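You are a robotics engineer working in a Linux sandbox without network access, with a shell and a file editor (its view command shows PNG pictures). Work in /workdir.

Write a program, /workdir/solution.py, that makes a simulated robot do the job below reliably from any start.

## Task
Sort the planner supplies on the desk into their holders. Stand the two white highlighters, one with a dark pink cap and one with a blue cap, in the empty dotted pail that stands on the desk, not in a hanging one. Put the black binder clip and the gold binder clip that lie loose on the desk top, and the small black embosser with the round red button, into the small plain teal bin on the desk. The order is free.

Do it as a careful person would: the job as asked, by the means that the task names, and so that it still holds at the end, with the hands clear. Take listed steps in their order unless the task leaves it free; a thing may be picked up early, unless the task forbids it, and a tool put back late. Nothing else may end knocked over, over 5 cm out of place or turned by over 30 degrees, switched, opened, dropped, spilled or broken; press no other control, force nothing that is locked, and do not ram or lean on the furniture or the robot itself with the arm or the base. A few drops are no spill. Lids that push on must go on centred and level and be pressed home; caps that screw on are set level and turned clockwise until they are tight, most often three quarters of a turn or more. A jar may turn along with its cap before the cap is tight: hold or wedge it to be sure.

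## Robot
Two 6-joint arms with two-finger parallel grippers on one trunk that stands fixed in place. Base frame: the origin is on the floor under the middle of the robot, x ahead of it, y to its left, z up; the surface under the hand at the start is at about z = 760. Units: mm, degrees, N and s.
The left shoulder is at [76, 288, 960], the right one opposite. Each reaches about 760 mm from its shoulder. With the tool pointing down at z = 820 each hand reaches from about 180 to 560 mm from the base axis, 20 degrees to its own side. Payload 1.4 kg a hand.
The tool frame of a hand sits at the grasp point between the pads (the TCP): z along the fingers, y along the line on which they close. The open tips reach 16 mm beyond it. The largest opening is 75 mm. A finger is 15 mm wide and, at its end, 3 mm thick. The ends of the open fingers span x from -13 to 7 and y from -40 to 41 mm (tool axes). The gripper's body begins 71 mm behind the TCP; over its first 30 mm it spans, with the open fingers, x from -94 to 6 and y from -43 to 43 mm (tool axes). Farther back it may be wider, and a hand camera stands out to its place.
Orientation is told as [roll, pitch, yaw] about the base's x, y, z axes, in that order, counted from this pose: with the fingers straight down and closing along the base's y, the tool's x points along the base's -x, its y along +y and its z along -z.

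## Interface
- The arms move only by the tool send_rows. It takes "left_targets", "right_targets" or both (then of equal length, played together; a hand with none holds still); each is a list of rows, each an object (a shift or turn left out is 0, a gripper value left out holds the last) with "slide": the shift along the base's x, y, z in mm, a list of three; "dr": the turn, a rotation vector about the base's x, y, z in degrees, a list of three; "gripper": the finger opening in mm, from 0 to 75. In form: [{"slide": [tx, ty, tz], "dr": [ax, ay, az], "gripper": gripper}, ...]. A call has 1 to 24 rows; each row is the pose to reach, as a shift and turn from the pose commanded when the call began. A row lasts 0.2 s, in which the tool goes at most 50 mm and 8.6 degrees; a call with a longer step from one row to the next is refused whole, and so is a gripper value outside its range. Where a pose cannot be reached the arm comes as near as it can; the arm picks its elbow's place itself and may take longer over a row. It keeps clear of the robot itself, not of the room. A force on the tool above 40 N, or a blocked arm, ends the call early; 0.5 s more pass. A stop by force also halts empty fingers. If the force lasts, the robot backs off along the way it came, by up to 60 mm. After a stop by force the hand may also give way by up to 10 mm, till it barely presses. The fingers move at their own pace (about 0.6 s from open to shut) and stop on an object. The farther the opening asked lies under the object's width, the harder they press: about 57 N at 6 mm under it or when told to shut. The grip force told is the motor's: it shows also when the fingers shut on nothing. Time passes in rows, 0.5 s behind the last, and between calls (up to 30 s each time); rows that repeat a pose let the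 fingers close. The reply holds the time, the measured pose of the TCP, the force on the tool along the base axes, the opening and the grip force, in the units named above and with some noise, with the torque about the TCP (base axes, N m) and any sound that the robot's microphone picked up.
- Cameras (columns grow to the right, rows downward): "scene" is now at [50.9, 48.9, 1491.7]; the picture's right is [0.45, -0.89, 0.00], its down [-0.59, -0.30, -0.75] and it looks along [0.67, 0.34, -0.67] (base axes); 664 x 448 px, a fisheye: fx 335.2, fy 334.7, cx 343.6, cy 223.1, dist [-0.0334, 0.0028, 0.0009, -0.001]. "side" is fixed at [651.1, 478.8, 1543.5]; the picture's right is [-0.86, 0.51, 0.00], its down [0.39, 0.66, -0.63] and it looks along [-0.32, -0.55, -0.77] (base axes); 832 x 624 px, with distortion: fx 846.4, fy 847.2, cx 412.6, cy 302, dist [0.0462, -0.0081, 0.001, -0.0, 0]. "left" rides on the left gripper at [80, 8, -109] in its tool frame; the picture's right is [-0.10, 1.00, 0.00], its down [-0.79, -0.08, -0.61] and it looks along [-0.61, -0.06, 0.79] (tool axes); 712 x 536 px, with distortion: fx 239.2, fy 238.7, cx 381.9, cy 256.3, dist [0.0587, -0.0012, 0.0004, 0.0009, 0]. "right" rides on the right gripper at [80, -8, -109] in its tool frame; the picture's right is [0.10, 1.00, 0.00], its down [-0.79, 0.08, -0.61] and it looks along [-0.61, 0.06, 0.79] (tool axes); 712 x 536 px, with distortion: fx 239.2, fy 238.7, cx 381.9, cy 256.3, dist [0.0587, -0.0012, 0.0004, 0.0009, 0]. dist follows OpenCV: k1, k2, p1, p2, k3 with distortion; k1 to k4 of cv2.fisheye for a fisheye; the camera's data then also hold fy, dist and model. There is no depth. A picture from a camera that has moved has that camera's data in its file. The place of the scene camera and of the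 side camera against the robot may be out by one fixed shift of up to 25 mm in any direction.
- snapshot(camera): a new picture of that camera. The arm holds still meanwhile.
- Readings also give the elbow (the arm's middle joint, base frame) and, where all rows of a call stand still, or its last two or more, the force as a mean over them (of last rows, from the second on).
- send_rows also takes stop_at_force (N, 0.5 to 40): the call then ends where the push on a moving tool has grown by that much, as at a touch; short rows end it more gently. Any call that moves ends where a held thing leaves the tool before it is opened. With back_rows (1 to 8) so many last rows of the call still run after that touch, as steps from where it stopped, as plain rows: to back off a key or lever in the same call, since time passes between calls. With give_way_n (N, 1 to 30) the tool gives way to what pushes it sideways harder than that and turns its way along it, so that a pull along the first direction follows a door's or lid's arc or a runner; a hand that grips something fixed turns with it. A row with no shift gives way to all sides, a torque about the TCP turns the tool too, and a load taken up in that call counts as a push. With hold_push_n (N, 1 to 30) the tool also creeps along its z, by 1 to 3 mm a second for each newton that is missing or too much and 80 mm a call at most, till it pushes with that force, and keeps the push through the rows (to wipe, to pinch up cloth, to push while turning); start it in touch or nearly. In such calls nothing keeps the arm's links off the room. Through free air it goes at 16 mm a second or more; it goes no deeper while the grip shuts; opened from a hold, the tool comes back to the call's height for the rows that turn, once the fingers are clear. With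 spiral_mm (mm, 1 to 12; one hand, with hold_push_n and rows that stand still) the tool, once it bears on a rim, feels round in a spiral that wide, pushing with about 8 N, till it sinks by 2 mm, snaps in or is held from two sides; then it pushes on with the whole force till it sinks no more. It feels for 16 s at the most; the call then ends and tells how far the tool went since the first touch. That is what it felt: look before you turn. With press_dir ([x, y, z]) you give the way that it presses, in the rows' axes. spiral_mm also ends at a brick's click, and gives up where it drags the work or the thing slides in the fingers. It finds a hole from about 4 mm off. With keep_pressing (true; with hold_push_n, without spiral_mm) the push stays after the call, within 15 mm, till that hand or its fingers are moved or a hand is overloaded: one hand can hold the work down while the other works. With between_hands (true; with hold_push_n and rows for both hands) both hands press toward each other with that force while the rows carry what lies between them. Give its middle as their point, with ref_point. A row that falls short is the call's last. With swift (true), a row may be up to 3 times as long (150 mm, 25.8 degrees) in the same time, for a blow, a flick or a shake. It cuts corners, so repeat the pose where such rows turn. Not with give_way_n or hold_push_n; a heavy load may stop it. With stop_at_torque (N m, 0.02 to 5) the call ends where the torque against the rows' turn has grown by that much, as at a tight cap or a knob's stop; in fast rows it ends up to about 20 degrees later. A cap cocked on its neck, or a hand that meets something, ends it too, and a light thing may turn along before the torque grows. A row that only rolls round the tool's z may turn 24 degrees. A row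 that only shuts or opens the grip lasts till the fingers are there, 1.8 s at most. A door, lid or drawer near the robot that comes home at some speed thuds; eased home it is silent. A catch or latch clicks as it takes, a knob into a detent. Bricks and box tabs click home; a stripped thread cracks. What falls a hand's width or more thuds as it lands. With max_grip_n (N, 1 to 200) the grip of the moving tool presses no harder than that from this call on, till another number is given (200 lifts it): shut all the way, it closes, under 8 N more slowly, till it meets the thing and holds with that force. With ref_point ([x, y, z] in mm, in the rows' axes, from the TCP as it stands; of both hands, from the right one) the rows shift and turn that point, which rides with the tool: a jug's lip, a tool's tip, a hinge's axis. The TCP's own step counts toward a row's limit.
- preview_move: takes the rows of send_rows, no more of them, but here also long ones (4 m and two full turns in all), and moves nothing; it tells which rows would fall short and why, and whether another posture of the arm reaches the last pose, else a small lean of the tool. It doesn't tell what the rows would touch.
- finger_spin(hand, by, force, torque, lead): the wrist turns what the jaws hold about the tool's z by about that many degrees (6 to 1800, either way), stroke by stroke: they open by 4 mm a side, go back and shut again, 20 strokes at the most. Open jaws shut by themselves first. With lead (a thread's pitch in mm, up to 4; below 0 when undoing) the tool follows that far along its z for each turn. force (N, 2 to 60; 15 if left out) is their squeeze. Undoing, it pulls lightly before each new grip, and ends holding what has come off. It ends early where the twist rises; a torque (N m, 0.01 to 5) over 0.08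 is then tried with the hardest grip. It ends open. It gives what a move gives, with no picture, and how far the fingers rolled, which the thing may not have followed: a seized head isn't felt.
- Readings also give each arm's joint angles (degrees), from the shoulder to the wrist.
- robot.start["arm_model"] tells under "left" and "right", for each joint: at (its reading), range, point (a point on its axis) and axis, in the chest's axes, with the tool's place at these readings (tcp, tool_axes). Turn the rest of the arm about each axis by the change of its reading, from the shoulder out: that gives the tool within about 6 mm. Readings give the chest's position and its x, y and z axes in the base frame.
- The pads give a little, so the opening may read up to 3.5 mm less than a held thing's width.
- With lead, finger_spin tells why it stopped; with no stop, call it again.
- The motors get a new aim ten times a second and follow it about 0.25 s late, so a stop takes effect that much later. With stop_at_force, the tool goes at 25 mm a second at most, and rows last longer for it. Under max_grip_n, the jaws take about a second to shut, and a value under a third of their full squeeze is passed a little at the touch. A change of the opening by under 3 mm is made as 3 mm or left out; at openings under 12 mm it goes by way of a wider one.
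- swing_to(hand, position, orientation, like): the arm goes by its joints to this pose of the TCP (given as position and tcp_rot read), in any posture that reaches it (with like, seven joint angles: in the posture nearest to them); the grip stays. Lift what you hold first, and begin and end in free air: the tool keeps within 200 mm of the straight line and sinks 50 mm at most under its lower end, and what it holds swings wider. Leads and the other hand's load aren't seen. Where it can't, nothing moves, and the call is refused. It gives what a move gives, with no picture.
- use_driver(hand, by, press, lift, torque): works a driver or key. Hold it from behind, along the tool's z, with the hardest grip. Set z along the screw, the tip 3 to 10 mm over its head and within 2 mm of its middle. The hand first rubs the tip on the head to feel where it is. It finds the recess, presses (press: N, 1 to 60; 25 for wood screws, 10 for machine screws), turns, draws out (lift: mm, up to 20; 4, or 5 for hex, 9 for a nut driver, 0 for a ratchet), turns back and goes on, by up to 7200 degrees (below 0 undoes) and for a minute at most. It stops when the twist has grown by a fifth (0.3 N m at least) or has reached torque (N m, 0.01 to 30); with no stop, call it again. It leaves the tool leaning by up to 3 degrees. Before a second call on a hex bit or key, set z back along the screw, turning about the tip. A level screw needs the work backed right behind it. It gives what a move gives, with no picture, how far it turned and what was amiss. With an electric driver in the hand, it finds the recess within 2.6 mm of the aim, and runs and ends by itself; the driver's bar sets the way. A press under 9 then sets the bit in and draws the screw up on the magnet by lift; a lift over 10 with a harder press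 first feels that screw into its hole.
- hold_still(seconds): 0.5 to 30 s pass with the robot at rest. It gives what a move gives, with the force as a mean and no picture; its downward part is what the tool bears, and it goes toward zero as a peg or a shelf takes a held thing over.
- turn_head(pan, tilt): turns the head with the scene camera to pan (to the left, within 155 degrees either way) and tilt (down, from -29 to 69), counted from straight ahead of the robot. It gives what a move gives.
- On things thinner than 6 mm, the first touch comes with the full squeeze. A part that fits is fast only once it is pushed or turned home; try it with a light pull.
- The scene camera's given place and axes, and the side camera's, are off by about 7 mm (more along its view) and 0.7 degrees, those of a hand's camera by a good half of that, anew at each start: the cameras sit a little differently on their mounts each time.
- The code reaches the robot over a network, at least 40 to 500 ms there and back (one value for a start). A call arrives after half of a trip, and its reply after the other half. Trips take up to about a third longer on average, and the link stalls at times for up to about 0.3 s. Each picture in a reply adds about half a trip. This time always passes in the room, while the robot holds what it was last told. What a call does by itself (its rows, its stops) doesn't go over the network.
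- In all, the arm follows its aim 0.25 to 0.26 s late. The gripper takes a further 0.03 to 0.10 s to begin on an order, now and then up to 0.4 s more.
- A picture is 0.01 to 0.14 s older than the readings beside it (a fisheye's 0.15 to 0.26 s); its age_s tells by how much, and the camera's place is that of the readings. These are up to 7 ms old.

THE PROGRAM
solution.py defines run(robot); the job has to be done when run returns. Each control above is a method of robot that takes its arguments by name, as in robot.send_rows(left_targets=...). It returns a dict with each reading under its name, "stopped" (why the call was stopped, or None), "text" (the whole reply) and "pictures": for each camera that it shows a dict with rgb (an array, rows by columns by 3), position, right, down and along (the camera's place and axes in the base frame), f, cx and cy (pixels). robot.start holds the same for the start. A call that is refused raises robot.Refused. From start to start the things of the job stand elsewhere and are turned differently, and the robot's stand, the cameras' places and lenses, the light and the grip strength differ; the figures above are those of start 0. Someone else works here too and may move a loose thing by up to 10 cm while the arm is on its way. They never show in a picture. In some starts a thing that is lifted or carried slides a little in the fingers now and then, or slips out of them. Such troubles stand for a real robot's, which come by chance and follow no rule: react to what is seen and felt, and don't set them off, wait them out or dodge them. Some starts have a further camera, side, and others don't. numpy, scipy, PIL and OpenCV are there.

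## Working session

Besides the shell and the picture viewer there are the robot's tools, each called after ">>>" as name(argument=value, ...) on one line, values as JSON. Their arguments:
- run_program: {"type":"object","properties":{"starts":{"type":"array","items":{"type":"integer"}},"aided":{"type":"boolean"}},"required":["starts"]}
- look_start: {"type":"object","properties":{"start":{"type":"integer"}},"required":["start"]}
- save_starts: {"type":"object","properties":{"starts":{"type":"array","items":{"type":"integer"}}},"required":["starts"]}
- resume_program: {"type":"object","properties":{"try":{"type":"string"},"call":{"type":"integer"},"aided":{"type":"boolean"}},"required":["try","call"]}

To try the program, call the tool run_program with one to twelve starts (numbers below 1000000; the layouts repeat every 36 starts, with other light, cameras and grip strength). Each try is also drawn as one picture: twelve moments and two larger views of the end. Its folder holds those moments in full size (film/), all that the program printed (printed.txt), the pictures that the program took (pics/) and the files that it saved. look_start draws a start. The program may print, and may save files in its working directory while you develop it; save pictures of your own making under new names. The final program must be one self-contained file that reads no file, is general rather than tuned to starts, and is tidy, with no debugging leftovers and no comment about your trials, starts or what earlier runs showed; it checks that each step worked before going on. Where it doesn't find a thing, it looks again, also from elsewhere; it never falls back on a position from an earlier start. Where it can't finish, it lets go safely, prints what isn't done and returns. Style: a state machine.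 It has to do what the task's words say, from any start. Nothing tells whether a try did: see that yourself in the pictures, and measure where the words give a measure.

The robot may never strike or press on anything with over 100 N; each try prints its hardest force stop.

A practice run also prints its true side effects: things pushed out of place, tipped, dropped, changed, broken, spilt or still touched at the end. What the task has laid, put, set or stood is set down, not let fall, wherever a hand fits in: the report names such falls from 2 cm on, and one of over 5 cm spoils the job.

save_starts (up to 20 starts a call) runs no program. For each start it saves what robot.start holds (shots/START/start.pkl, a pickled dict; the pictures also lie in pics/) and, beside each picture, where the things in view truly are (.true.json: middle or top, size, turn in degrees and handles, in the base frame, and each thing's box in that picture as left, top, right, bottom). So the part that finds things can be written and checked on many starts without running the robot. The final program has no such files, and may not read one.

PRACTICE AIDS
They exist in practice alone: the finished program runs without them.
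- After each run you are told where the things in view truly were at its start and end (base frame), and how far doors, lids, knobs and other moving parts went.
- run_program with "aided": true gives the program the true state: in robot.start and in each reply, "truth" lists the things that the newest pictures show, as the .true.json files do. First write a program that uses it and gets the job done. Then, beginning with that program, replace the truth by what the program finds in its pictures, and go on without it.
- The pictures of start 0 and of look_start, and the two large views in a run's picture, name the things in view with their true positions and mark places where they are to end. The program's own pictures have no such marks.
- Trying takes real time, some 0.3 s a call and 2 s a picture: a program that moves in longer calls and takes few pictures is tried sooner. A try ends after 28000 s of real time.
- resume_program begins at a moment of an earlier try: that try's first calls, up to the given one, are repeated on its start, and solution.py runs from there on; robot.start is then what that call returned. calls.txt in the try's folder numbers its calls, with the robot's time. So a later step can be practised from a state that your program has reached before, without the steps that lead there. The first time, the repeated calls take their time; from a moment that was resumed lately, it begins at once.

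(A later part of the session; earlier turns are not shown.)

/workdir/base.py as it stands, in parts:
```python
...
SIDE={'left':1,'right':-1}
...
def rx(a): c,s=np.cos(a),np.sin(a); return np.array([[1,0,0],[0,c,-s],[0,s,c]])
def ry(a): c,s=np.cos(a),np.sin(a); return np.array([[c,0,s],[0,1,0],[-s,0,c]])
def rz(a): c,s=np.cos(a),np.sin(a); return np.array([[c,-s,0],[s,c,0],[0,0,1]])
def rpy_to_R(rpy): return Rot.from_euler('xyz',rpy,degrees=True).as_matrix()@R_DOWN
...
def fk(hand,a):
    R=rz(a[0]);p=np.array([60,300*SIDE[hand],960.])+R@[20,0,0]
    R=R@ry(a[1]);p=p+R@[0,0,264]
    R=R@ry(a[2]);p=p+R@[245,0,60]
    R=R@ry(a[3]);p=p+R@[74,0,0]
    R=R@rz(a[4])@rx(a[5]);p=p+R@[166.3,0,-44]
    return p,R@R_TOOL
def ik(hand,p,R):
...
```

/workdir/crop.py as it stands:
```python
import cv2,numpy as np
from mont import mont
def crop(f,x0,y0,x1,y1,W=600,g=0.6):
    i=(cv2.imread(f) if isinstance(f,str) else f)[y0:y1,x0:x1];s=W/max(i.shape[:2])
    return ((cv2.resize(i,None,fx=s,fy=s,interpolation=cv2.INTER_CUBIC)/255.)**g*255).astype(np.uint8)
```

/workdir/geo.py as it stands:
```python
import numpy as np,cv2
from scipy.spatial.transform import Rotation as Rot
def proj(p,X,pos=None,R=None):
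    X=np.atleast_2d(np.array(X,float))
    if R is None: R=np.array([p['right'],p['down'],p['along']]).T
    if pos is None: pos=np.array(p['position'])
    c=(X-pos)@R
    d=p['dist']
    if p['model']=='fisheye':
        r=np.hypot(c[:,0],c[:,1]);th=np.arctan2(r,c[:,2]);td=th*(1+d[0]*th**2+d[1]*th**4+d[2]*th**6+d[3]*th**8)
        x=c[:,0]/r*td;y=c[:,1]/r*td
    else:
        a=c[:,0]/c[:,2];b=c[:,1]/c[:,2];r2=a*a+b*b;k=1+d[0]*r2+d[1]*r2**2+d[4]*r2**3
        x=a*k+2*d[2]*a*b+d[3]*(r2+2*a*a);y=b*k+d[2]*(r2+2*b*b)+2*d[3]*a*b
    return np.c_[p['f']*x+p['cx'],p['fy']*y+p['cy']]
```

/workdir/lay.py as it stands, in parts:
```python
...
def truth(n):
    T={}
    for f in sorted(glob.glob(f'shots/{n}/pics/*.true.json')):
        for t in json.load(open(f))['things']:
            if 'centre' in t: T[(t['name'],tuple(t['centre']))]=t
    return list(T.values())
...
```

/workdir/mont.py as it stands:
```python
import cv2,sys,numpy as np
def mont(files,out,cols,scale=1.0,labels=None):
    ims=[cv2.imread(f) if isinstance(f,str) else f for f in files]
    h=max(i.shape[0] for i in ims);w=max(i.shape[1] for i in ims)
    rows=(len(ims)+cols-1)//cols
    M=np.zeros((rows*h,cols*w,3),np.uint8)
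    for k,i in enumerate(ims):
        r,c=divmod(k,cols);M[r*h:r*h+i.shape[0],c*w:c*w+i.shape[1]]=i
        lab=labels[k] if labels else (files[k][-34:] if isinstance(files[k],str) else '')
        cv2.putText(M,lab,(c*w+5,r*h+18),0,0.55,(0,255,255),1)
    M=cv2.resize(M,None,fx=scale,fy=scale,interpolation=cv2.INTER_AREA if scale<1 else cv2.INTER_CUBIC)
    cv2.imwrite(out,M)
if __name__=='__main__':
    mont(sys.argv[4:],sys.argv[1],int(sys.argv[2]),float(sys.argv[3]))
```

>>> run_program(starts=[4,11,16], aided=true)

```text
start 4: the program ran to its end; ended at 141 s after 83 calls; force stops 0; side effects: none; picture: runs/005_start4/film.png
truly, at the start (base frame, mm): highlighter middle [405.0, -1.0, 766.0], turned -146.0 degrees; third dotted pail top [550.0, -134.0, 764.0], turned 19.0 degrees; highlighter middle [385.0, -199.0, 766.0], turned -14.0 degrees; flower embosser middle [611.0, -31.0, 770.0], turned 83.0 degrees; mini bin middle [344.0, 206.0, 790.0], turned 4.0 degrees; binder clip middle [515.0, 35.0, 768.0], turned 90.0 degrees; binder clip middle [518.0, 120.0, 768.0], turned 57.0 degrees; dotted pail middle [550.0, -134.0, 845.0], turned 19.0 degrees; embosser button middle [612.0, -28.0, 801.0], slid to -0.0 (shut 0.0, open 7.0); washi tape roll middle [500.0, 330.0, 767.0], turned -90.0 degrees; artificial succulent middle [645.0, 147.0, 827.0], turned -90.0 degrees
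truly, at the end (base frame, mm): highlighter middle [405.0, -1.0, 766.0], turned -146.0 degrees; third dotted pail top [550.0, -134.0, 764.0], turned 19.0 degrees; highlighter middle [385.0, -199.0, 766.0], turned -14.0 degrees; flower embosser middle [611.0, -31.0, 770.0], turned 83.0 degrees; mini bin middle [344.0, 206.0, 790.0], turned 4.0 degrees; binder clip middle [515.0, 35.0, 768.0], turned 90.0 degrees; binder clip middle [518.0, 120.0, 768.0], turned 57.0 degrees; paint brush middle [435.0, 610.0, 764.0], turned -87.0 degrees; felt pen middle [539.0, -494.0, 821.0], turned -93.0 degrees; washi tape roll middle [500.0, 330.0, 767.0], turned -90.0 degrees; foil press middle [568.0, -499.0, 792.0], turned -90.0 degrees; foil press power button middle [522.0, -677.0, 818.0], slid to -0.0 (shut 0.0, open 2.0); chipboard divider middle [565.0, 446.0, 761.0], turned -92.0 degrees; chipboard divider middle [565.0, 556.0, 761.0], turned -90.0 degrees; foil press reverse button middle [522.0, -727.0, 818.0], slid to -0.0 (shut 0.0, open 2.0)
truly, parts that move: embosser button slides from 0 (shut) to 7 (open) mm: -0 at the start, -0 to -0 on the way, -0 at the end; foil press power button slides from 0 (shut) to 2 (open) mm: -0 at the start, -0 to -0 on the way, -0 at the end; foil press reverse button slides from 0 (shut) to 2 (open) mm: -0 at the start, -0 to -0 on the way, -0 at the end

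start 11: the program ran to its end; ended at 112 s after 83 calls; force stops 0; side effects: none; picture: runs/005_start11/film.png
truly, at the start (base frame, mm): highlighter middle [437.0, -176.0, 766.0], turned 1.0 degrees; third dotted pail top [531.0, -36.0, 764.0], turned -168.0 degrees; highlighter middle [381.0, -90.0, 766.0], turned 49.0 degrees; flower embosser middle [649.0, 15.0, 770.0], turned 61.0 degrees; mini bin middle [404.0, 234.0, 790.0], turned 102.0 degrees; binder clip middle [555.0, 77.0, 768.0], turned 18.0 degrees; binder clip middle [389.0, 7.0, 768.0], turned 69.0 degrees; felt pen middle [539.0, -494.0, 821.0], turned -93.0 degrees; dotted pail middle [531.0, -36.0, 845.0], turned -168.0 degrees; foil press middle [568.0, -499.0, 792.0], turned -90.0 degrees; foil press power button middle [522.0, -677.0, 818.0], slid to -0.0 (shut 0.0, open 2.0); washi tape roll middle [500.0, 330.0, 767.0], turned -90.0 degrees; foil press reverse button middle [522.0, -727.0, 818.0], slid to -0.0 (shut 0.0, open 2.0); artificial succulent middle [645.0, 147.0, 827.0], turned -90.0 degrees
truly, at the end (base frame, mm): highlighter middle [437.0, -176.0, 766.0], turned 1.0 degrees; third dotted pail top [531.0, -36.0, 764.0], turned -168.0 degrees; highlighter middle [381.0, -90.0, 766.0], turned 49.0 degrees; flower embosser middle [649.0, 15.0, 770.0], turned 61.0 degrees; mini bin middle [404.0, 234.0, 790.0], turned 102.0 degrees; binder clip middle [555.0, 77.0, 768.0], turned 18.0 degrees; binder clip middle [389.0, 7.0, 768.0], turned 69.0 degrees; paint brush middle [435.0, 610.0, 764.0], turned -87.0 degrees; felt pen middle [539.0, -494.0, 821.0], turned -93.0 degrees; foil press power button middle [522.0, -677.0, 818.0], slid to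 -0.0 (shut 0.0, open 2.0); washi tape roll middle [500.0, 330.0, 767.0], turned -90.0 degrees; foil press middle [568.0, -499.0, 792.0], turned -90.0 degrees; foil press reverse button middle [522.0, -727.0, 818.0], slid to -0.0 (shut 0.0, open 2.0); chipboard divider middle [565.0, 446.0, 761.0], turned -92.0 degrees; chipboard divider middle [565.0, 556.0, 761.0], turned -90.0 degrees
truly, parts that move: foil press power button slides from 0 (shut) to 2 (open) mm: -0 at the start, -0 to -0 on the way, -0 at the end; foil press reverse button slides from 0 (shut) to 2 (open) mm: -0 at the start, -0 to -0 on the way, -0 at the end; embosser button slides from 0 (shut) to 7 (open) mm: -0 at the start, -0 to -0 on the way, -0 at the end

start 16: the program ran to its end; ended at 121 s after 83 calls; force stops 0; side effects: none; picture: runs/005_start16/film.png
truly, at the start (base frame, mm): highlighter middle [481.0, 58.0, 766.0], turned -103.0 degrees; third dotted pail top [553.0, -124.0, 764.0], turned 123.0 degrees; highlighter middle [397.0, -150.0, 766.0], turned -72.0 degrees; flower embosser middle [623.0, 19.0, 770.0], turned -95.0 degrees; mini bin middle [473.0, 223.0, 790.0], turned 60.0 degrees; binder clip middle [389.0, -15.0, 768.0], turned -8.0 degrees; binder clip middle [371.0, 86.0, 768.0], turned 103.0 degrees; dotted pail middle [553.0, -124.0, 845.0], turned 123.0 degrees; washi tape roll middle [500.0, 330.0, 767.0], turned -90.0 degrees; artificial succulent middle [645.0, 147.0, 827.0], turned -90.0 degrees; embosser button middle [622.0, 16.0, 801.0], slid to -0.0 (shut 0.0, open 7.0)
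truly, at the end (base frame, mm): highlighter middle [481.0, 58.0, 766.0], turned -103.0 degrees; third dotted pail top [553.0, -124.0, 764.0], turned 123.0 degrees; highlighter middle [397.0, -150.0, 766.0], turned -72.0 degrees; flower embosser middle [623.0, 19.0, 770.0], turned -95.0 degrees; mini bin middle [473.0, 223.0, 790.0], turned 60.0 degrees; binder clip middle [389.0, -15.0, 768.0], turned -8.0 degrees; binder clip middle [371.0, 86.0, 768.0], turned 103.0 degrees; paint brush middle [435.0, 610.0, 764.0], turned -87.0 degrees; felt pen middle [539.0, -494.0, 821.0], turned -93.0 degrees; foil press power button middle [522.0, -677.0, 818.0], slid to -0.0 (shut 0.0, open 2.0); foil press middle [568.0, -499.0, 792.0], turned -90.0 degrees; washi tape roll middle [500.0, 330.0, 767.0], turned -90.0 degrees; foil press reverse button middle [522.0, -727.0, 818.0], slid to -0.0 (shut 0.0, open 2.0); chipboard divider middle [565.0, 446.0, 761.0], turned -92.0 degrees; chipboard divider middle [565.0, 556.0, 761.0], turned -90.0 degrees
truly, parts that move: embosser button slides from 0 (shut) to 7 (open) mm: -0 at the start, -0 to -0 on the way, -0 at the end; foil press reverse button slides from 0 (shut) to 2 (open) mm: -0 at the start, -0 to -0 on the way, -0 at the end; foil press power button slides from 0 (shut) to 2 (open) mm: -0 at the start, -0 to -0 on the way, -0 at the end
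```

```bash
cd /workdir && cat > cal1.py <<'E'
import pickle,sys
from base import *
from geo import proj
from scipy.optimize import least_squares
np.set_printoptions(precision=2,suppress=True,linewidth=200)
def corners(t):
    s=np.array(t['size'])/2;R=Rot.from_euler('z',t['yaw'],degrees=True).as_matrix()
    c=np.array(t['centre'],float);c[2]=np.mean(t['foot_top_z'])
    return np.array([[a,b,c] for a in(-1,1) for b in (-1,1) for c in (-1,1)])*s@R.T+c
def boxes(p,T,pos,R):
    o=[]
    for t in T:
        q=proj(p,t['c'],pos,R);o+=list(np.r_[q.min(0),q.max(0)]-t['box'])
    return np.array(o)
rv=lambda v:Rot.from_rotvec(np.radians(v)).as_matrix()
def load(d,h):
    D=[]
    for c,r in pickle.load(open(d+'/log.pkl','rb')):
        if c!=h: continue
        p=r['pictures'][c]
        T=[t for t in r['truth'] if 'box' in t and 'size' in t and 'centre' in t and min(t['box'])>8 and t['box'][2]<700 and t['box'][3]<525]
        for t in T:t['c']=corners(t)
        rd=r['reading'];tp,tR=np.array(rd[h+'_position']),rpy_to_R(rd[h+'_tcp_rot'])
        R0=np.array([p['right'],p['down'],p['along']]).T
        D.append(dict(p=p,T=T,q=ik(h,tp,tR),mp=tR.T@(p['position']-tp),mR=tR.T@R0,R0=R0,rd=rd))
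    return D
if __name__=='__main__':
  L=pickle.load(open('runs/005_start4/log.pkl','rb'));print(L[3][1]['truth'][:2])
E
python3 cal1.py; ls runs/005_start4/pics | head -20 | tr '\n' ' '
```

```text
[{'name': 'highlighter', 'centre': [405.0, -1.0, 766.0], 'size': [135.0, 13.0, 13.0], 'yaw': -146.0, 'tilt': 0, 'foot_top_z': [760.0, 773.0]}, {'name': 'third dotted pail', 'top': [550.0, -134.0, 764.0], 'size': [52.0, 52.0], 'yaw': 19.0}]
000_left.json 000_left.png 000_right.json 000_right.png 000_scene.json 000_scene.png 000_side.json 000_side.png 005_scene.json 005_scene.png 006_side.json 006_side.png 010_left.json 010_left.png 012_left.json 012_left.png 015_left.json 015_left.png 017_left.json 017_left.png 
```

```bash
cd /workdir && python3 -c "
import pickle
L=pickle.load(open('runs/005_start4/log.pkl','rb'));print([sum('box' in t for t in r['truth']) for c,r in L]); print(L[3][1]['pictures']['left'].keys())"; grep err runs/005_start4/moves.txt | cut -c1-170 | head -12;  python3 mont.py v/a.png 4 0.65 $(ls runs/005_start11/pics/*left.png | tail -6) $(ls runs/005_start16/pics/*right.png | tail -6)
```

```text
[0, 0, 0, 0, 0, 0, 0, 0, 0, 0, 0, 0, 0, 0, 0, 0, 0, 0, 0, 0, 0, 0, 0, 0, 0, 0, 0, 0, 0, 0, 0, 0, 0, 0, 0, 0, 0, 0]
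dict_keys(['position', 'right', 'down', 'along', 'f', 'cx', 'cy', 'fy', 'dist', 'model', 'age_s', 'rgb'])
left t 4.8 at [ 249.8  487.3 1038.4] err [ 3.6  1.1 -1.3] [-0.2  0.4  0.1] fk [-0.1  0.   0. ] dq [-0.4  1.  -0.7  0.1  0.2 -0.5] F [3.6, 1.9, 3.2] []
right t 7.6 at [ 249.6 -485.5 1040.5] err [3.4 0.7 0.8] [ 0.3  0.1 -0.1] fk [ 0.3  0.3 -0.4] dq [ 0.6  0.7 -0.8  0.4  0.   0.7] F [2.6, -2.1, 3.0] []
left t 11.7 at [ 298.1  149.1 1009.1] err [-1.9 -0.9 -0.9] [-0.4 -0.4 -0. ] fk [-0.2  0.   0.2] dq [-0.3 -0.8  1.1 -0.8 -0.1 -0.3] F [-1.5, 2.1, 0.6] []
left t 13.5 at [ 352.5   86.6 1002.6] err [-0.3  0.1  0.9] [0.4 0.1 0.2] fk [ 0.3 -0.4 -0. ] dq [-0.2  0.2 -0.5  0.5  0.4 -0.3] F [1.7, -1.6, 1.2] []
left t 16.8 at [ 325.4   97.2 1020.4] err [ 1.7  1.3 -2.2] [ 0.6 -0.1 -0.5] fk [0.2 0.1 0.4] dq [ 0.2  0.5 -0.4  0.1  0.4  0.8] F [3.3, -1.6, 2.0] []
left t 21.7 at [ 428.1  119.  1022.3] err [-4.2  3.3  1. ] [-0.3  0.5  0.1] fk [-0.  -0.  -0.4] dq [ 0.3 -1.   0.9  0.3 -0.6 -0.1] F [-0.5, 0.9, -0.4] []
left t 23.9 at [ 439.2   42.5 1031.5] err [0.4 2.9 1.9] [-0.3 -0.3 -0.3] fk [-0.2 -0.2  0.1] dq [ 0.4 -0.9  1.  -0.6 -0.4  0.6] F [-7.6, 5.1, -5.0] []
left t 25.8 at [ 396.6  103.  1020.7] err [ 2.8  1.1 -4.3] [ 0.7  0.5 -0.6] fk [-0.4  0.3 -0.2] dq [ 0.2  1.2 -0.7  0.5  0.1  0.8] F [-5.4, 3.2, -4.7] []
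left t 28.4 at [409.9   1.8 984.2] err [-0.4  1.7 -5. ] [ 0.5  0.8 -0. ] fk [0.5 0.1 0.1] dq [ 0.3  0.6 -0.1  0.5 -0.3  0.2] F [1.2, 0.1, 0.8] []
left t 31.9 at [ 451.8  -28.5 1003.1] err [-2.6  1.   1.9] [ 0.2 -0.7 -0.5] fk [0.1 0.1 0.4] dq [-0.2 -1.   1.  -0.4  0.4  0.6] F [-6.7, 3.2, -2.5] []
left t 36.3 at [ 334.5  144.3 1024.7] err [ 2.3 -2.2 -2. ] [-0.3  0.4  0. ] fk [-0.1  0.3  0.1] dq [ 0.2  0.8 -0.5 -0.  -0.6  0.1] F [3.7, -2.4, 1.4] []
left t 38.5 at [358.5  78.5 987.2] err [0.5 0.3 0.7] [ 0.2 -0.6 -0.4] fk [-0.2 -0.1  0.2] dq [-0.2 -0.3  0.1 -0.2  0.4  0.3] F [-7.5, 3.9, -4.0] []
```

View /workdir/v/a.png

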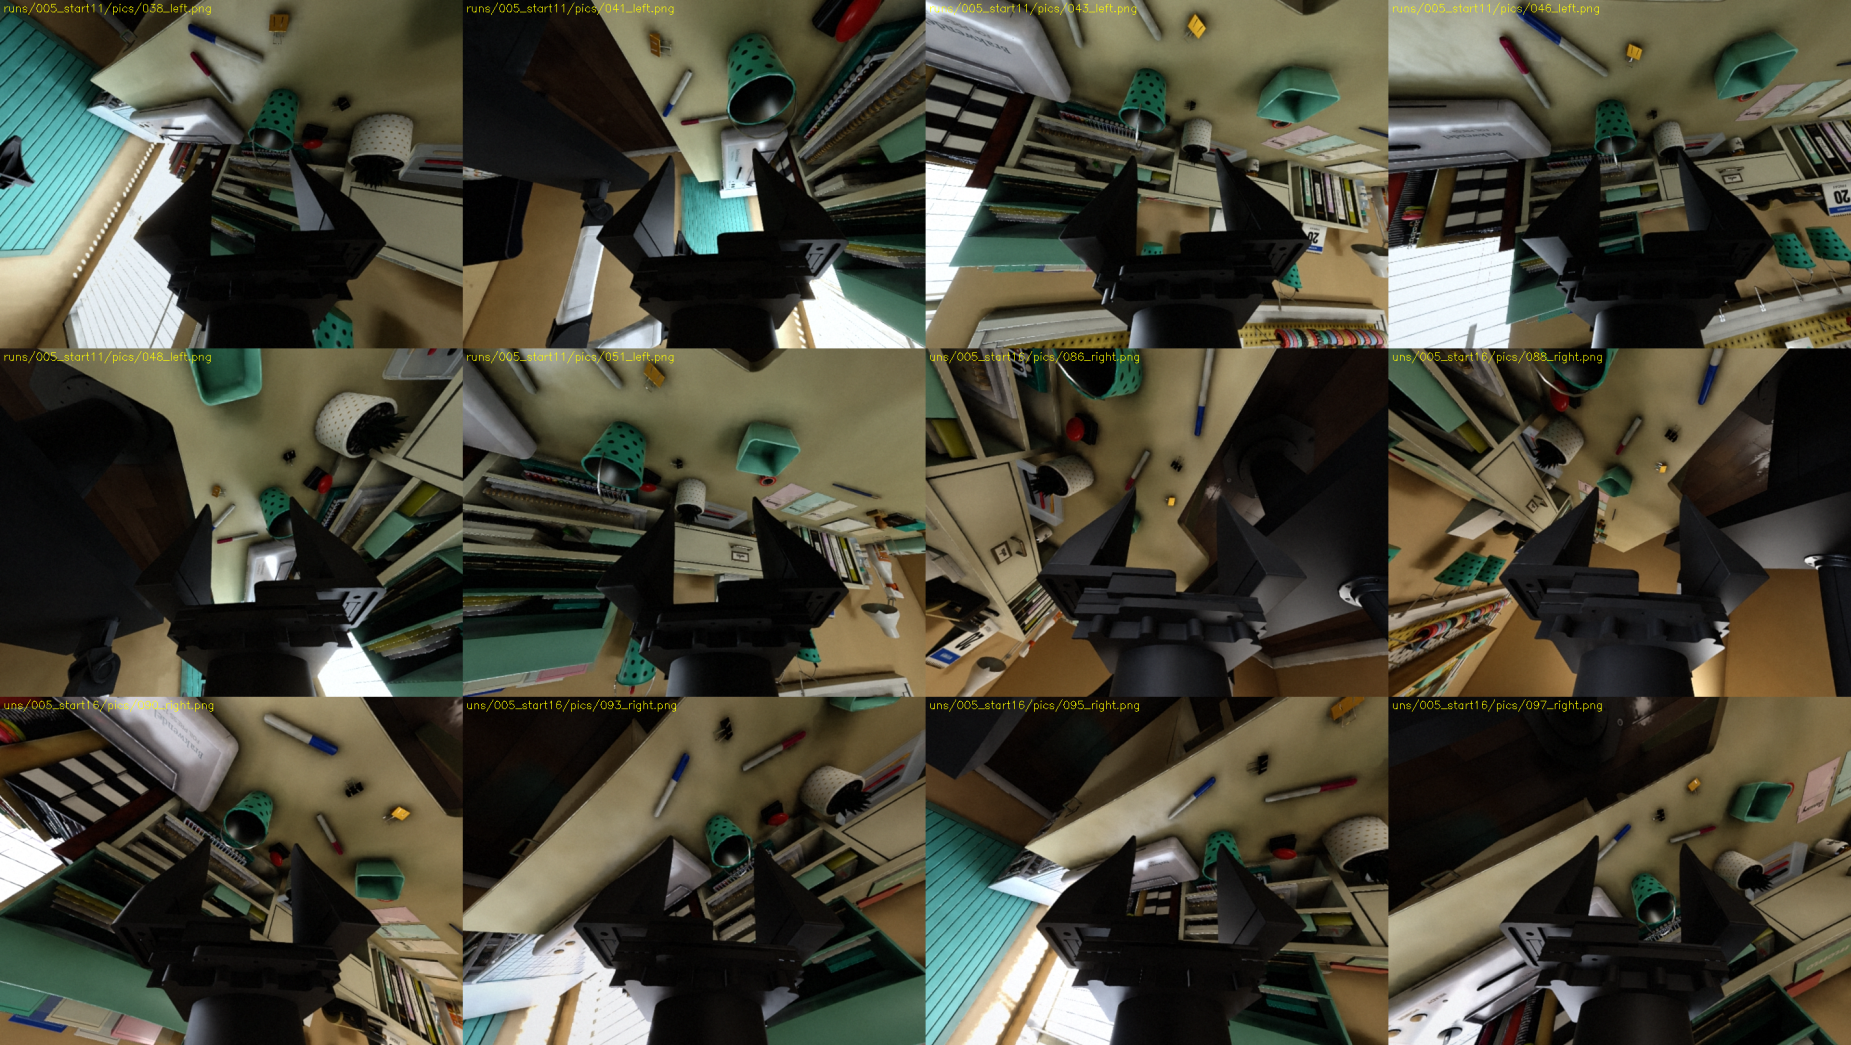

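```bash
cd /workdir && cat >> geo.py <<'E'
def rays(p,uv):
    uv=np.atleast_2d(np.array(uv,float));K=np.array([[p['f'],0,p['cx']],[0,p['fy'],p['cy']],[0,0,1]])
    if p['model']=='fisheye': n=cv2.fisheye.undistortPoints(uv[:,None],K,np.array(p['dist'],float))[:,0]
    else: n=cv2.undistortPointsIter(uv[:,None],K,np.array(p['dist'],float),None,None,(3,40,1e-6))[:,0]
    d=np.c_[n,np.ones(len(n))];return d/np.linalg.norm(d,axis=1)[:,None]
def camR(p): 
    U,_,V=np.linalg.svd(np.array([p['right'],p['down'],p['along']]).T);return U@V
E
cat > sfm.py <<'E'
import pickle,sys,itertools
from base import *
from geo import *
import scipy.sparse as sp, scipy.sparse.linalg as sla
def feats(c,p):
    g=cv2.cvtColor(((p['rgb']/255.)**.7*255).astype(np.uint8),cv2.COLOR_RGB2GRAY)
    m=np.full(g.shape,255,np.uint8)
    if c in SIDE: cv2.fillPoly(m,[np.array([[300,210],[335,210],[335,325],[430,325],[430,205],[470,210],[605,340],[605,400],[550,470],[510,536],[270,536],[240,450],[180,380],[185,330]])],0)
    F=p['f']*1.6;W,H=(900,720) if c!='side' else (1300,1000)
    if c=='scene': W,H=1200,780
    u,v=np.meshgrid(np.arange(W),np.arange(H))
    def dirs(u,v):
        a=(u-W/2)/F/2;b=(v-H/2)/F/2;s=a*a+b*b;return np.stack([2*a,2*b,1-s],-1)/(1+s)[...,None]
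    q=proj(p,dirs(u,v).reshape(-1,3),np.zeros(3),np.eye(3)).reshape(H,W,2).astype(np.float32)
    G=cv2.remap(g,q[...,0],q[...,1],cv2.INTER_CUBIC);M=cv2.erode(cv2.remap(m,q[...,0],q[...,1],cv2.INTER_NEAREST),np.ones((13,13)))
    k,d=cv2.SIFT_create(3000,contrastThreshold=.015,enable_precise_upscale=True).detectAndCompute(G,M)
    k=np.array([x.pt for x in k]);d=np.sqrt(d/d.sum(1)[:,None])
    return dirs(k[:,0],k[:,1]),d
def run(dn):
    L=pickle.load(open(dn+'/log.pkl','rb'));P=[r['pictures'][c] for c,r in L]
    Fs=[feats(c,p) for (c,r),p in zip(L,P)]
    R0=np.array([camR(p) for p in P]);C0=np.array([p['position'] for p in P]);N=len(P)
    M=[]
    for i,j in itertools.combinations(range(N),2):
        a=Fs[i][0]@R0[i].T;b=Fs[j][0]@R0[j].T
        S=Fs[i][1]@Fs[j][1].T;bj=S.argmax(1);s=np.partition(S,-2,axis=1)[:,-2:];d=np.sqrt(np.maximum(2-2*s,0))
        ok=np.where((d[:,1]<.75*d[:,0])&(S.argmax(0)[bj]==np.arange(len(S))))[0]
        if len(ok)<20: continue
        A=Fs[i][0][ok];B=Fs[j][0][bj[ok]]
        E,inl=cv2.findEssentialMat(A[:,:2]/A[:,2:],B[:,:2]/B[:,2:],np.eye(3),cv2.RANSAC,.999,.004)
        inl=inl[:,0]>0
        if inl.sum()<15: continue
        M+=[(i,x,j,y) for x,y in zip(ok[inl],bj[ok][inl])]
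    off=np.cumsum([0]+[len(f[0]) for f in Fs]);M=np.array(M)
    n,lab=sp.csgraph.connected_components(sp.coo_matrix((np.ones(len(M)),(off[M[:,0]]+M[:,1],off[M[:,2]]+M[:,3])),shape=(off[-1],)*2),directed=False)
    cam=np.repeat(np.arange(N),np.diff(off));D=np.vstack([f[0] for f in Fs])
    cnt=np.bincount(lab);uq=np.bincount(np.unique(lab*100+cam)//100);keep=((cnt>=3)&(uq==cnt))[lab]
    ci=cam[keep];D=D[keep];pi=np.unique(lab[keep],return_inverse=True)[1];NP=pi.max()+1
    R=R0.copy();C=C0.copy()
    w=np.einsum('nij,nj->ni',R[ci],D);Q=np.eye(3)-w[:,:,None]*w[:,None]
    A=np.zeros((NP,3,3));b=np.zeros((NP,3));np.add.at(A,pi,Q+.01*np.eye(3));np.add.at(b,pi,np.einsum('nij,nj->ni',Q,C[ci])+.01*(C[ci]+550*w))
    X=np.linalg.solve(A,b[...,None])[...,0]
    for it in range(45):
        v=X[pi]-C[ci];dist=np.linalg.norm(v,axis=1);u=v/dist[:,None];w=np.einsum('nij,nj->ni',R[ci],D)
        r=(u-w)*500;e=np.linalg.norm(r,axis=1);sc=max(1.,30*.8**it);wt=1/np.sqrt(1+(e/sc)**2)
        Ju=(np.eye(3)-u[:,:,None]*u[:,None])/dist[:,None,None]*500
        Jr=np.cross(np.eye(3)[None],w[:,None]) *500
        blk=np.concatenate([Jr,-Ju,Ju],2)*wt[:,None,None]
        cols=np.concatenate([ci[:,None]*6+np.arange(6),6*N+pi[:,None]*3+np.arange(3)],1)
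        J=sp.csr_matrix((blk.ravel(),(np.repeat(np.arange(3*len(ci)),9),np.repeat(cols[:,None],3,1).ravel())),shape=(3*len(ci),6*N+3*NP))
        pr=np.c_[Rot.from_matrix(R@R0.transpose(0,2,1)).as_rotvec(),C-C0];pw=np.tile([1/.05**2]*3+[1/10**2]*3,(N,1))*(sc**2*5 if it<15 else 1)
        H=(J.T@J);H=H+sp.diags(np.r_[pw.ravel(),np.full(3*NP,1e-4)]+H.diagonal()*1e-5)
        g=J.T@(r*wt[:,None]).ravel()+np.r_[(pw*pr).ravel(),np.zeros(3*NP)]
        s=-sla.spsolve(H.tocsc(),g,permc_spec='MMD_AT_PLUS_A');sc_=s[:6*N].reshape(N,6)
        R=Rot.from_rotvec(sc_[:,:3]).as_matrix()@R;C=C+sc_[:,3:];X=X+s[6*N:].reshape(-1,3)
    print(dn,NP,'median',np.median(e),np.bincount(ci[e<2],minlength=N))
    pickle.dump(dict(R=R,C=C,X=X,n=np.bincount(ci[e<2],minlength=N),pn=np.bincount(pi[e<2],minlength=NP)),open(dn+'/sfm.pkl','wb'))
if __name__=='__main__':
    for d in sys.argv[1:]: run(d)
E
time python3 sfm.py runs/005_start*
```

```text
runs/005_start11 1351 median 0.4860384910331323 [ 70   6 113 102  85 160  86 130  41 148 115 150 121 223  97  41 249 241
  53 166 135 262  90 191  41  47 129 174 269 198  92 185  92  54 109 152
 100  96]
runs/005_start16 1070 median 0.5038263662935474 [ 44  12  82  60  59  96  66  89  21  76  81  76  65 189  53   2 172 188
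  22 120 152 212 127 164  60  36 122 122 184 196  91 162 139  74 114 138
  85 102]
runs/005_start4 1014 median 0.4826403013834158 [ 51  11 116  80 117 153 101 119  28 107 109 128  75 196  71  27 185 254
  32  92  98 215  70 130  28  25  93 108 158 161  59 141  96  49  79  87
  57  57]/workdir/geo.py:11: RuntimeWarning: invalid value encountered in divide
  x=c[:,0]/r*td;y=c[:,1]/r*td

real	3m37.010s
user	5m7.927s
sys	0m2.781s
```

```bash
cd /workdir && cat > cal2.py <<'E'
import pickle,sys
from base import *
from geo import *
from scipy.optimize import least_squares
np.set_printoptions(precision=2,suppress=True,linewidth=200)
rv=lambda v:Rot.from_rotvec(np.radians(v)).as_matrix()
def tau(h,q):
    def U(a):
        R=rz(a[0])@ry(a[1]);p=R@[0,0,264];u=1.2*p[2]/2
        R=R@ry(a[2]);u+=.9*(p+R@[120,0,50])[2];p=p+R@[245,0,60]
        R=R@ry(a[3]);u+=.45*(p+R@[60,0,50])[2];p=p+R@[74,0,0]
        R=R@rz(a[4])@rx(a[5]);u+=1.0*(p+R@[70,0,-3])[2];return u*9.81e-3
    return -np.array([(U(q+e*1e-4)-U(q-e*1e-4))/2e-4 for e in np.eye(6)])
def load(dn):
    L=pickle.load(open(dn+'/log.pkl','rb'));S=pickle.load(open(dn+'/sfm.pkl','rb'));D=[]
    for i,(h,r) in enumerate(L):
        if h not in SIDE or S['n'][i]<40: continue
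        p=r['pictures'][h];rd=r['reading'];tp,tR=np.array(rd[h+'_position']),rpy_to_R(rd[h+'_tcp_rot']);q=ik(h,tp,tR)
        D.append(dict(h=h,q=q,mp=tR.T@(p['position']-tp),mR=tR.T@camR(p),R=S['R'][i],C=S['C'][i],tau=tau(h,q),rd=rd))
    return D
if __name__=='__main__':
 for dn in sys.argv[1:]:
  D=load(dn)
  for sag in (1e-4,2):
    def res(v):
        o=[]
        for d in D:
            w=v[7:25] if d['h']=='left' else v[25:]
            p,R=fk(d['h'],d['q']+np.radians(w[:6]+w[12:]*d['tau']))
            c=p+R@(d['mp']+w[6:9]);R=R@rv(w[9:12])@d['mR']
            G=rv(v[:3]);o.append(np.r_[(1+v[6]/100)*G@(d['C']-[300,0,1000])+[300,0,1000]+v[3:6]-c,5*Rot.from_matrix(G@d['R']@R.T).as_rotvec(degrees=True)])
        return np.r_[np.ravel(o),v[7:]/np.tile([2]*6+[4]*3+[.4]*3+[sag]*6,2)]
    r=least_squares(res,np.zeros(43));o=r.fun[:-36].reshape(-1,6)/[1,1,1,5,5,5]
    print(dn,'sag',sag,'rms',o.std(0),'g',r.x[:7]);print(r.x[7:].reshape(2,18))
E
python3 cal2.py runs/005_start*
```

```text
runs/005_start11 sag 0.0001 rms [0.84 0.68 0.79 0.17 0.17 0.15] g [ 3.18 -1.53 -1.85  4.94 18.72  1.81  1.  ]
[[ 0.86  0.38 -1.52  1.19  3.82  3.2   2.9  -0.02  1.94 -0.1  -0.13  0.13  0.    0.    0.    0.    0.    0.  ]
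 [ 1.37  0.05 -1.04 -2.45  1.12  5.9   6.21 -2.58 -0.98 -0.14  0.08  0.27  0.    0.    0.    0.    0.    0.  ]]
runs/005_start11 sag 2 rms [0.86 0.63 0.74 0.12 0.14 0.17] g [ 3.07 -1.35 -1.95  4.08 17.99  1.83  0.91]
[[ 0.75  0.21 -2.09  1.15  3.64  3.14  2.8  -0.03  2.62 -0.1  -0.14  0.13  0.    0.02  0.09  0.3   0.24  1.01]
 [ 1.35 -0.36 -1.01 -2.44  1.16  5.98  6.1  -2.63 -0.37 -0.11  0.05  0.28  0.    0.04 -0.    0.42  0.91  0.32]]
runs/005_start16 sag 0.0001 rms [0.83 0.53 0.84 0.16 0.13 0.12] g [-0.49 -0.76  0.68  8.64 -6.1  -6.28 -0.97]
[[-0.34  1.06 -0.12 -2.51  0.12  0.47  0.89 -1.47 -0.45  0.04 -0.11  0.05  0.    0.    0.    0.    0.    0.  ]
 [-0.5   0.58  0.74 -1.78  0.15 -2.64 -6.22 -1.91  2.97  0.4  -0.07 -0.06 -0.    0.    0.    0.    0.    0.  ]]
runs/005_start16 sag 2 rms [0.79 0.48 0.75 0.09 0.09 0.13] g [-0.52 -0.46  0.64  6.58 -6.46 -6.12 -1.08]
[[-0.48  0.49 -1.06 -2.28 -0.02  0.31  0.89 -1.51  0.15  0.04 -0.16  0.04 -0.    0.06  0.18  0.14  0.81  0.78]
 [-0.42  0.05  0.15 -1.58  0.28 -2.47 -6.32 -1.95  3.67  0.42 -0.11 -0.05 -0.    0.04  0.14  0.2   1.17  0.52]]
runs/005_start4 sag 0.0001 rms [0.77 0.6  0.79 0.14 0.16 0.14] g [  0.04   4.1    1.14 -13.6   -2.82  -3.65   2.41]
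[[ 1.09  1.23 -0.07  3.83 -2.4  -1.3   6.64 -1.78 -4.95 -0.42  0.26 -0.01 -0.    0.    0.    0.    0.    0.  ]
 [-0.83  0.33  0.49  3.87  1.09 -1.21 -4.45 -0.32  1.76 -0.04  0.22 -0.04  0.    0.    0.    0.    0.    0.  ]]
runs/005_start4 sag 2 rms [0.77 0.52 0.68 0.07 0.11 0.15] g [ -0.03   4.35   1.01 -15.64  -3.6   -3.12   2.35]
[[ 0.88  0.83 -0.75  3.95 -2.57 -1.42  6.64 -1.73 -4.37 -0.42  0.21 -0.01  0.    0.05  0.11  0.31  0.63  0.7 ]
 [-0.78 -0.48 -0.61  4.12  1.15 -1.03 -4.51 -0.34  2.21 -0.04  0.18 -0.03  0.    0.07  0.24  0.15  1.08  0.26]]
```

```bash
cd /workdir
cat > tmp.py <<'E'
import pickle,json,cv2,numpy as np
from mont import mont
ims=[]
for n in range(0,40,2):
    s=pickle.load(open(f'shots/{n}/start.pkl','rb'))
    ims.append(s['pictures']['left' if n%4 else 'right']['rgb'][90:350,190:640,::-1].copy())
mont(ims,'v/a.png',4,1,[str(n) for n in range(0,40,2)])
E
python3 tmp.py
```

```text
(no output)
```

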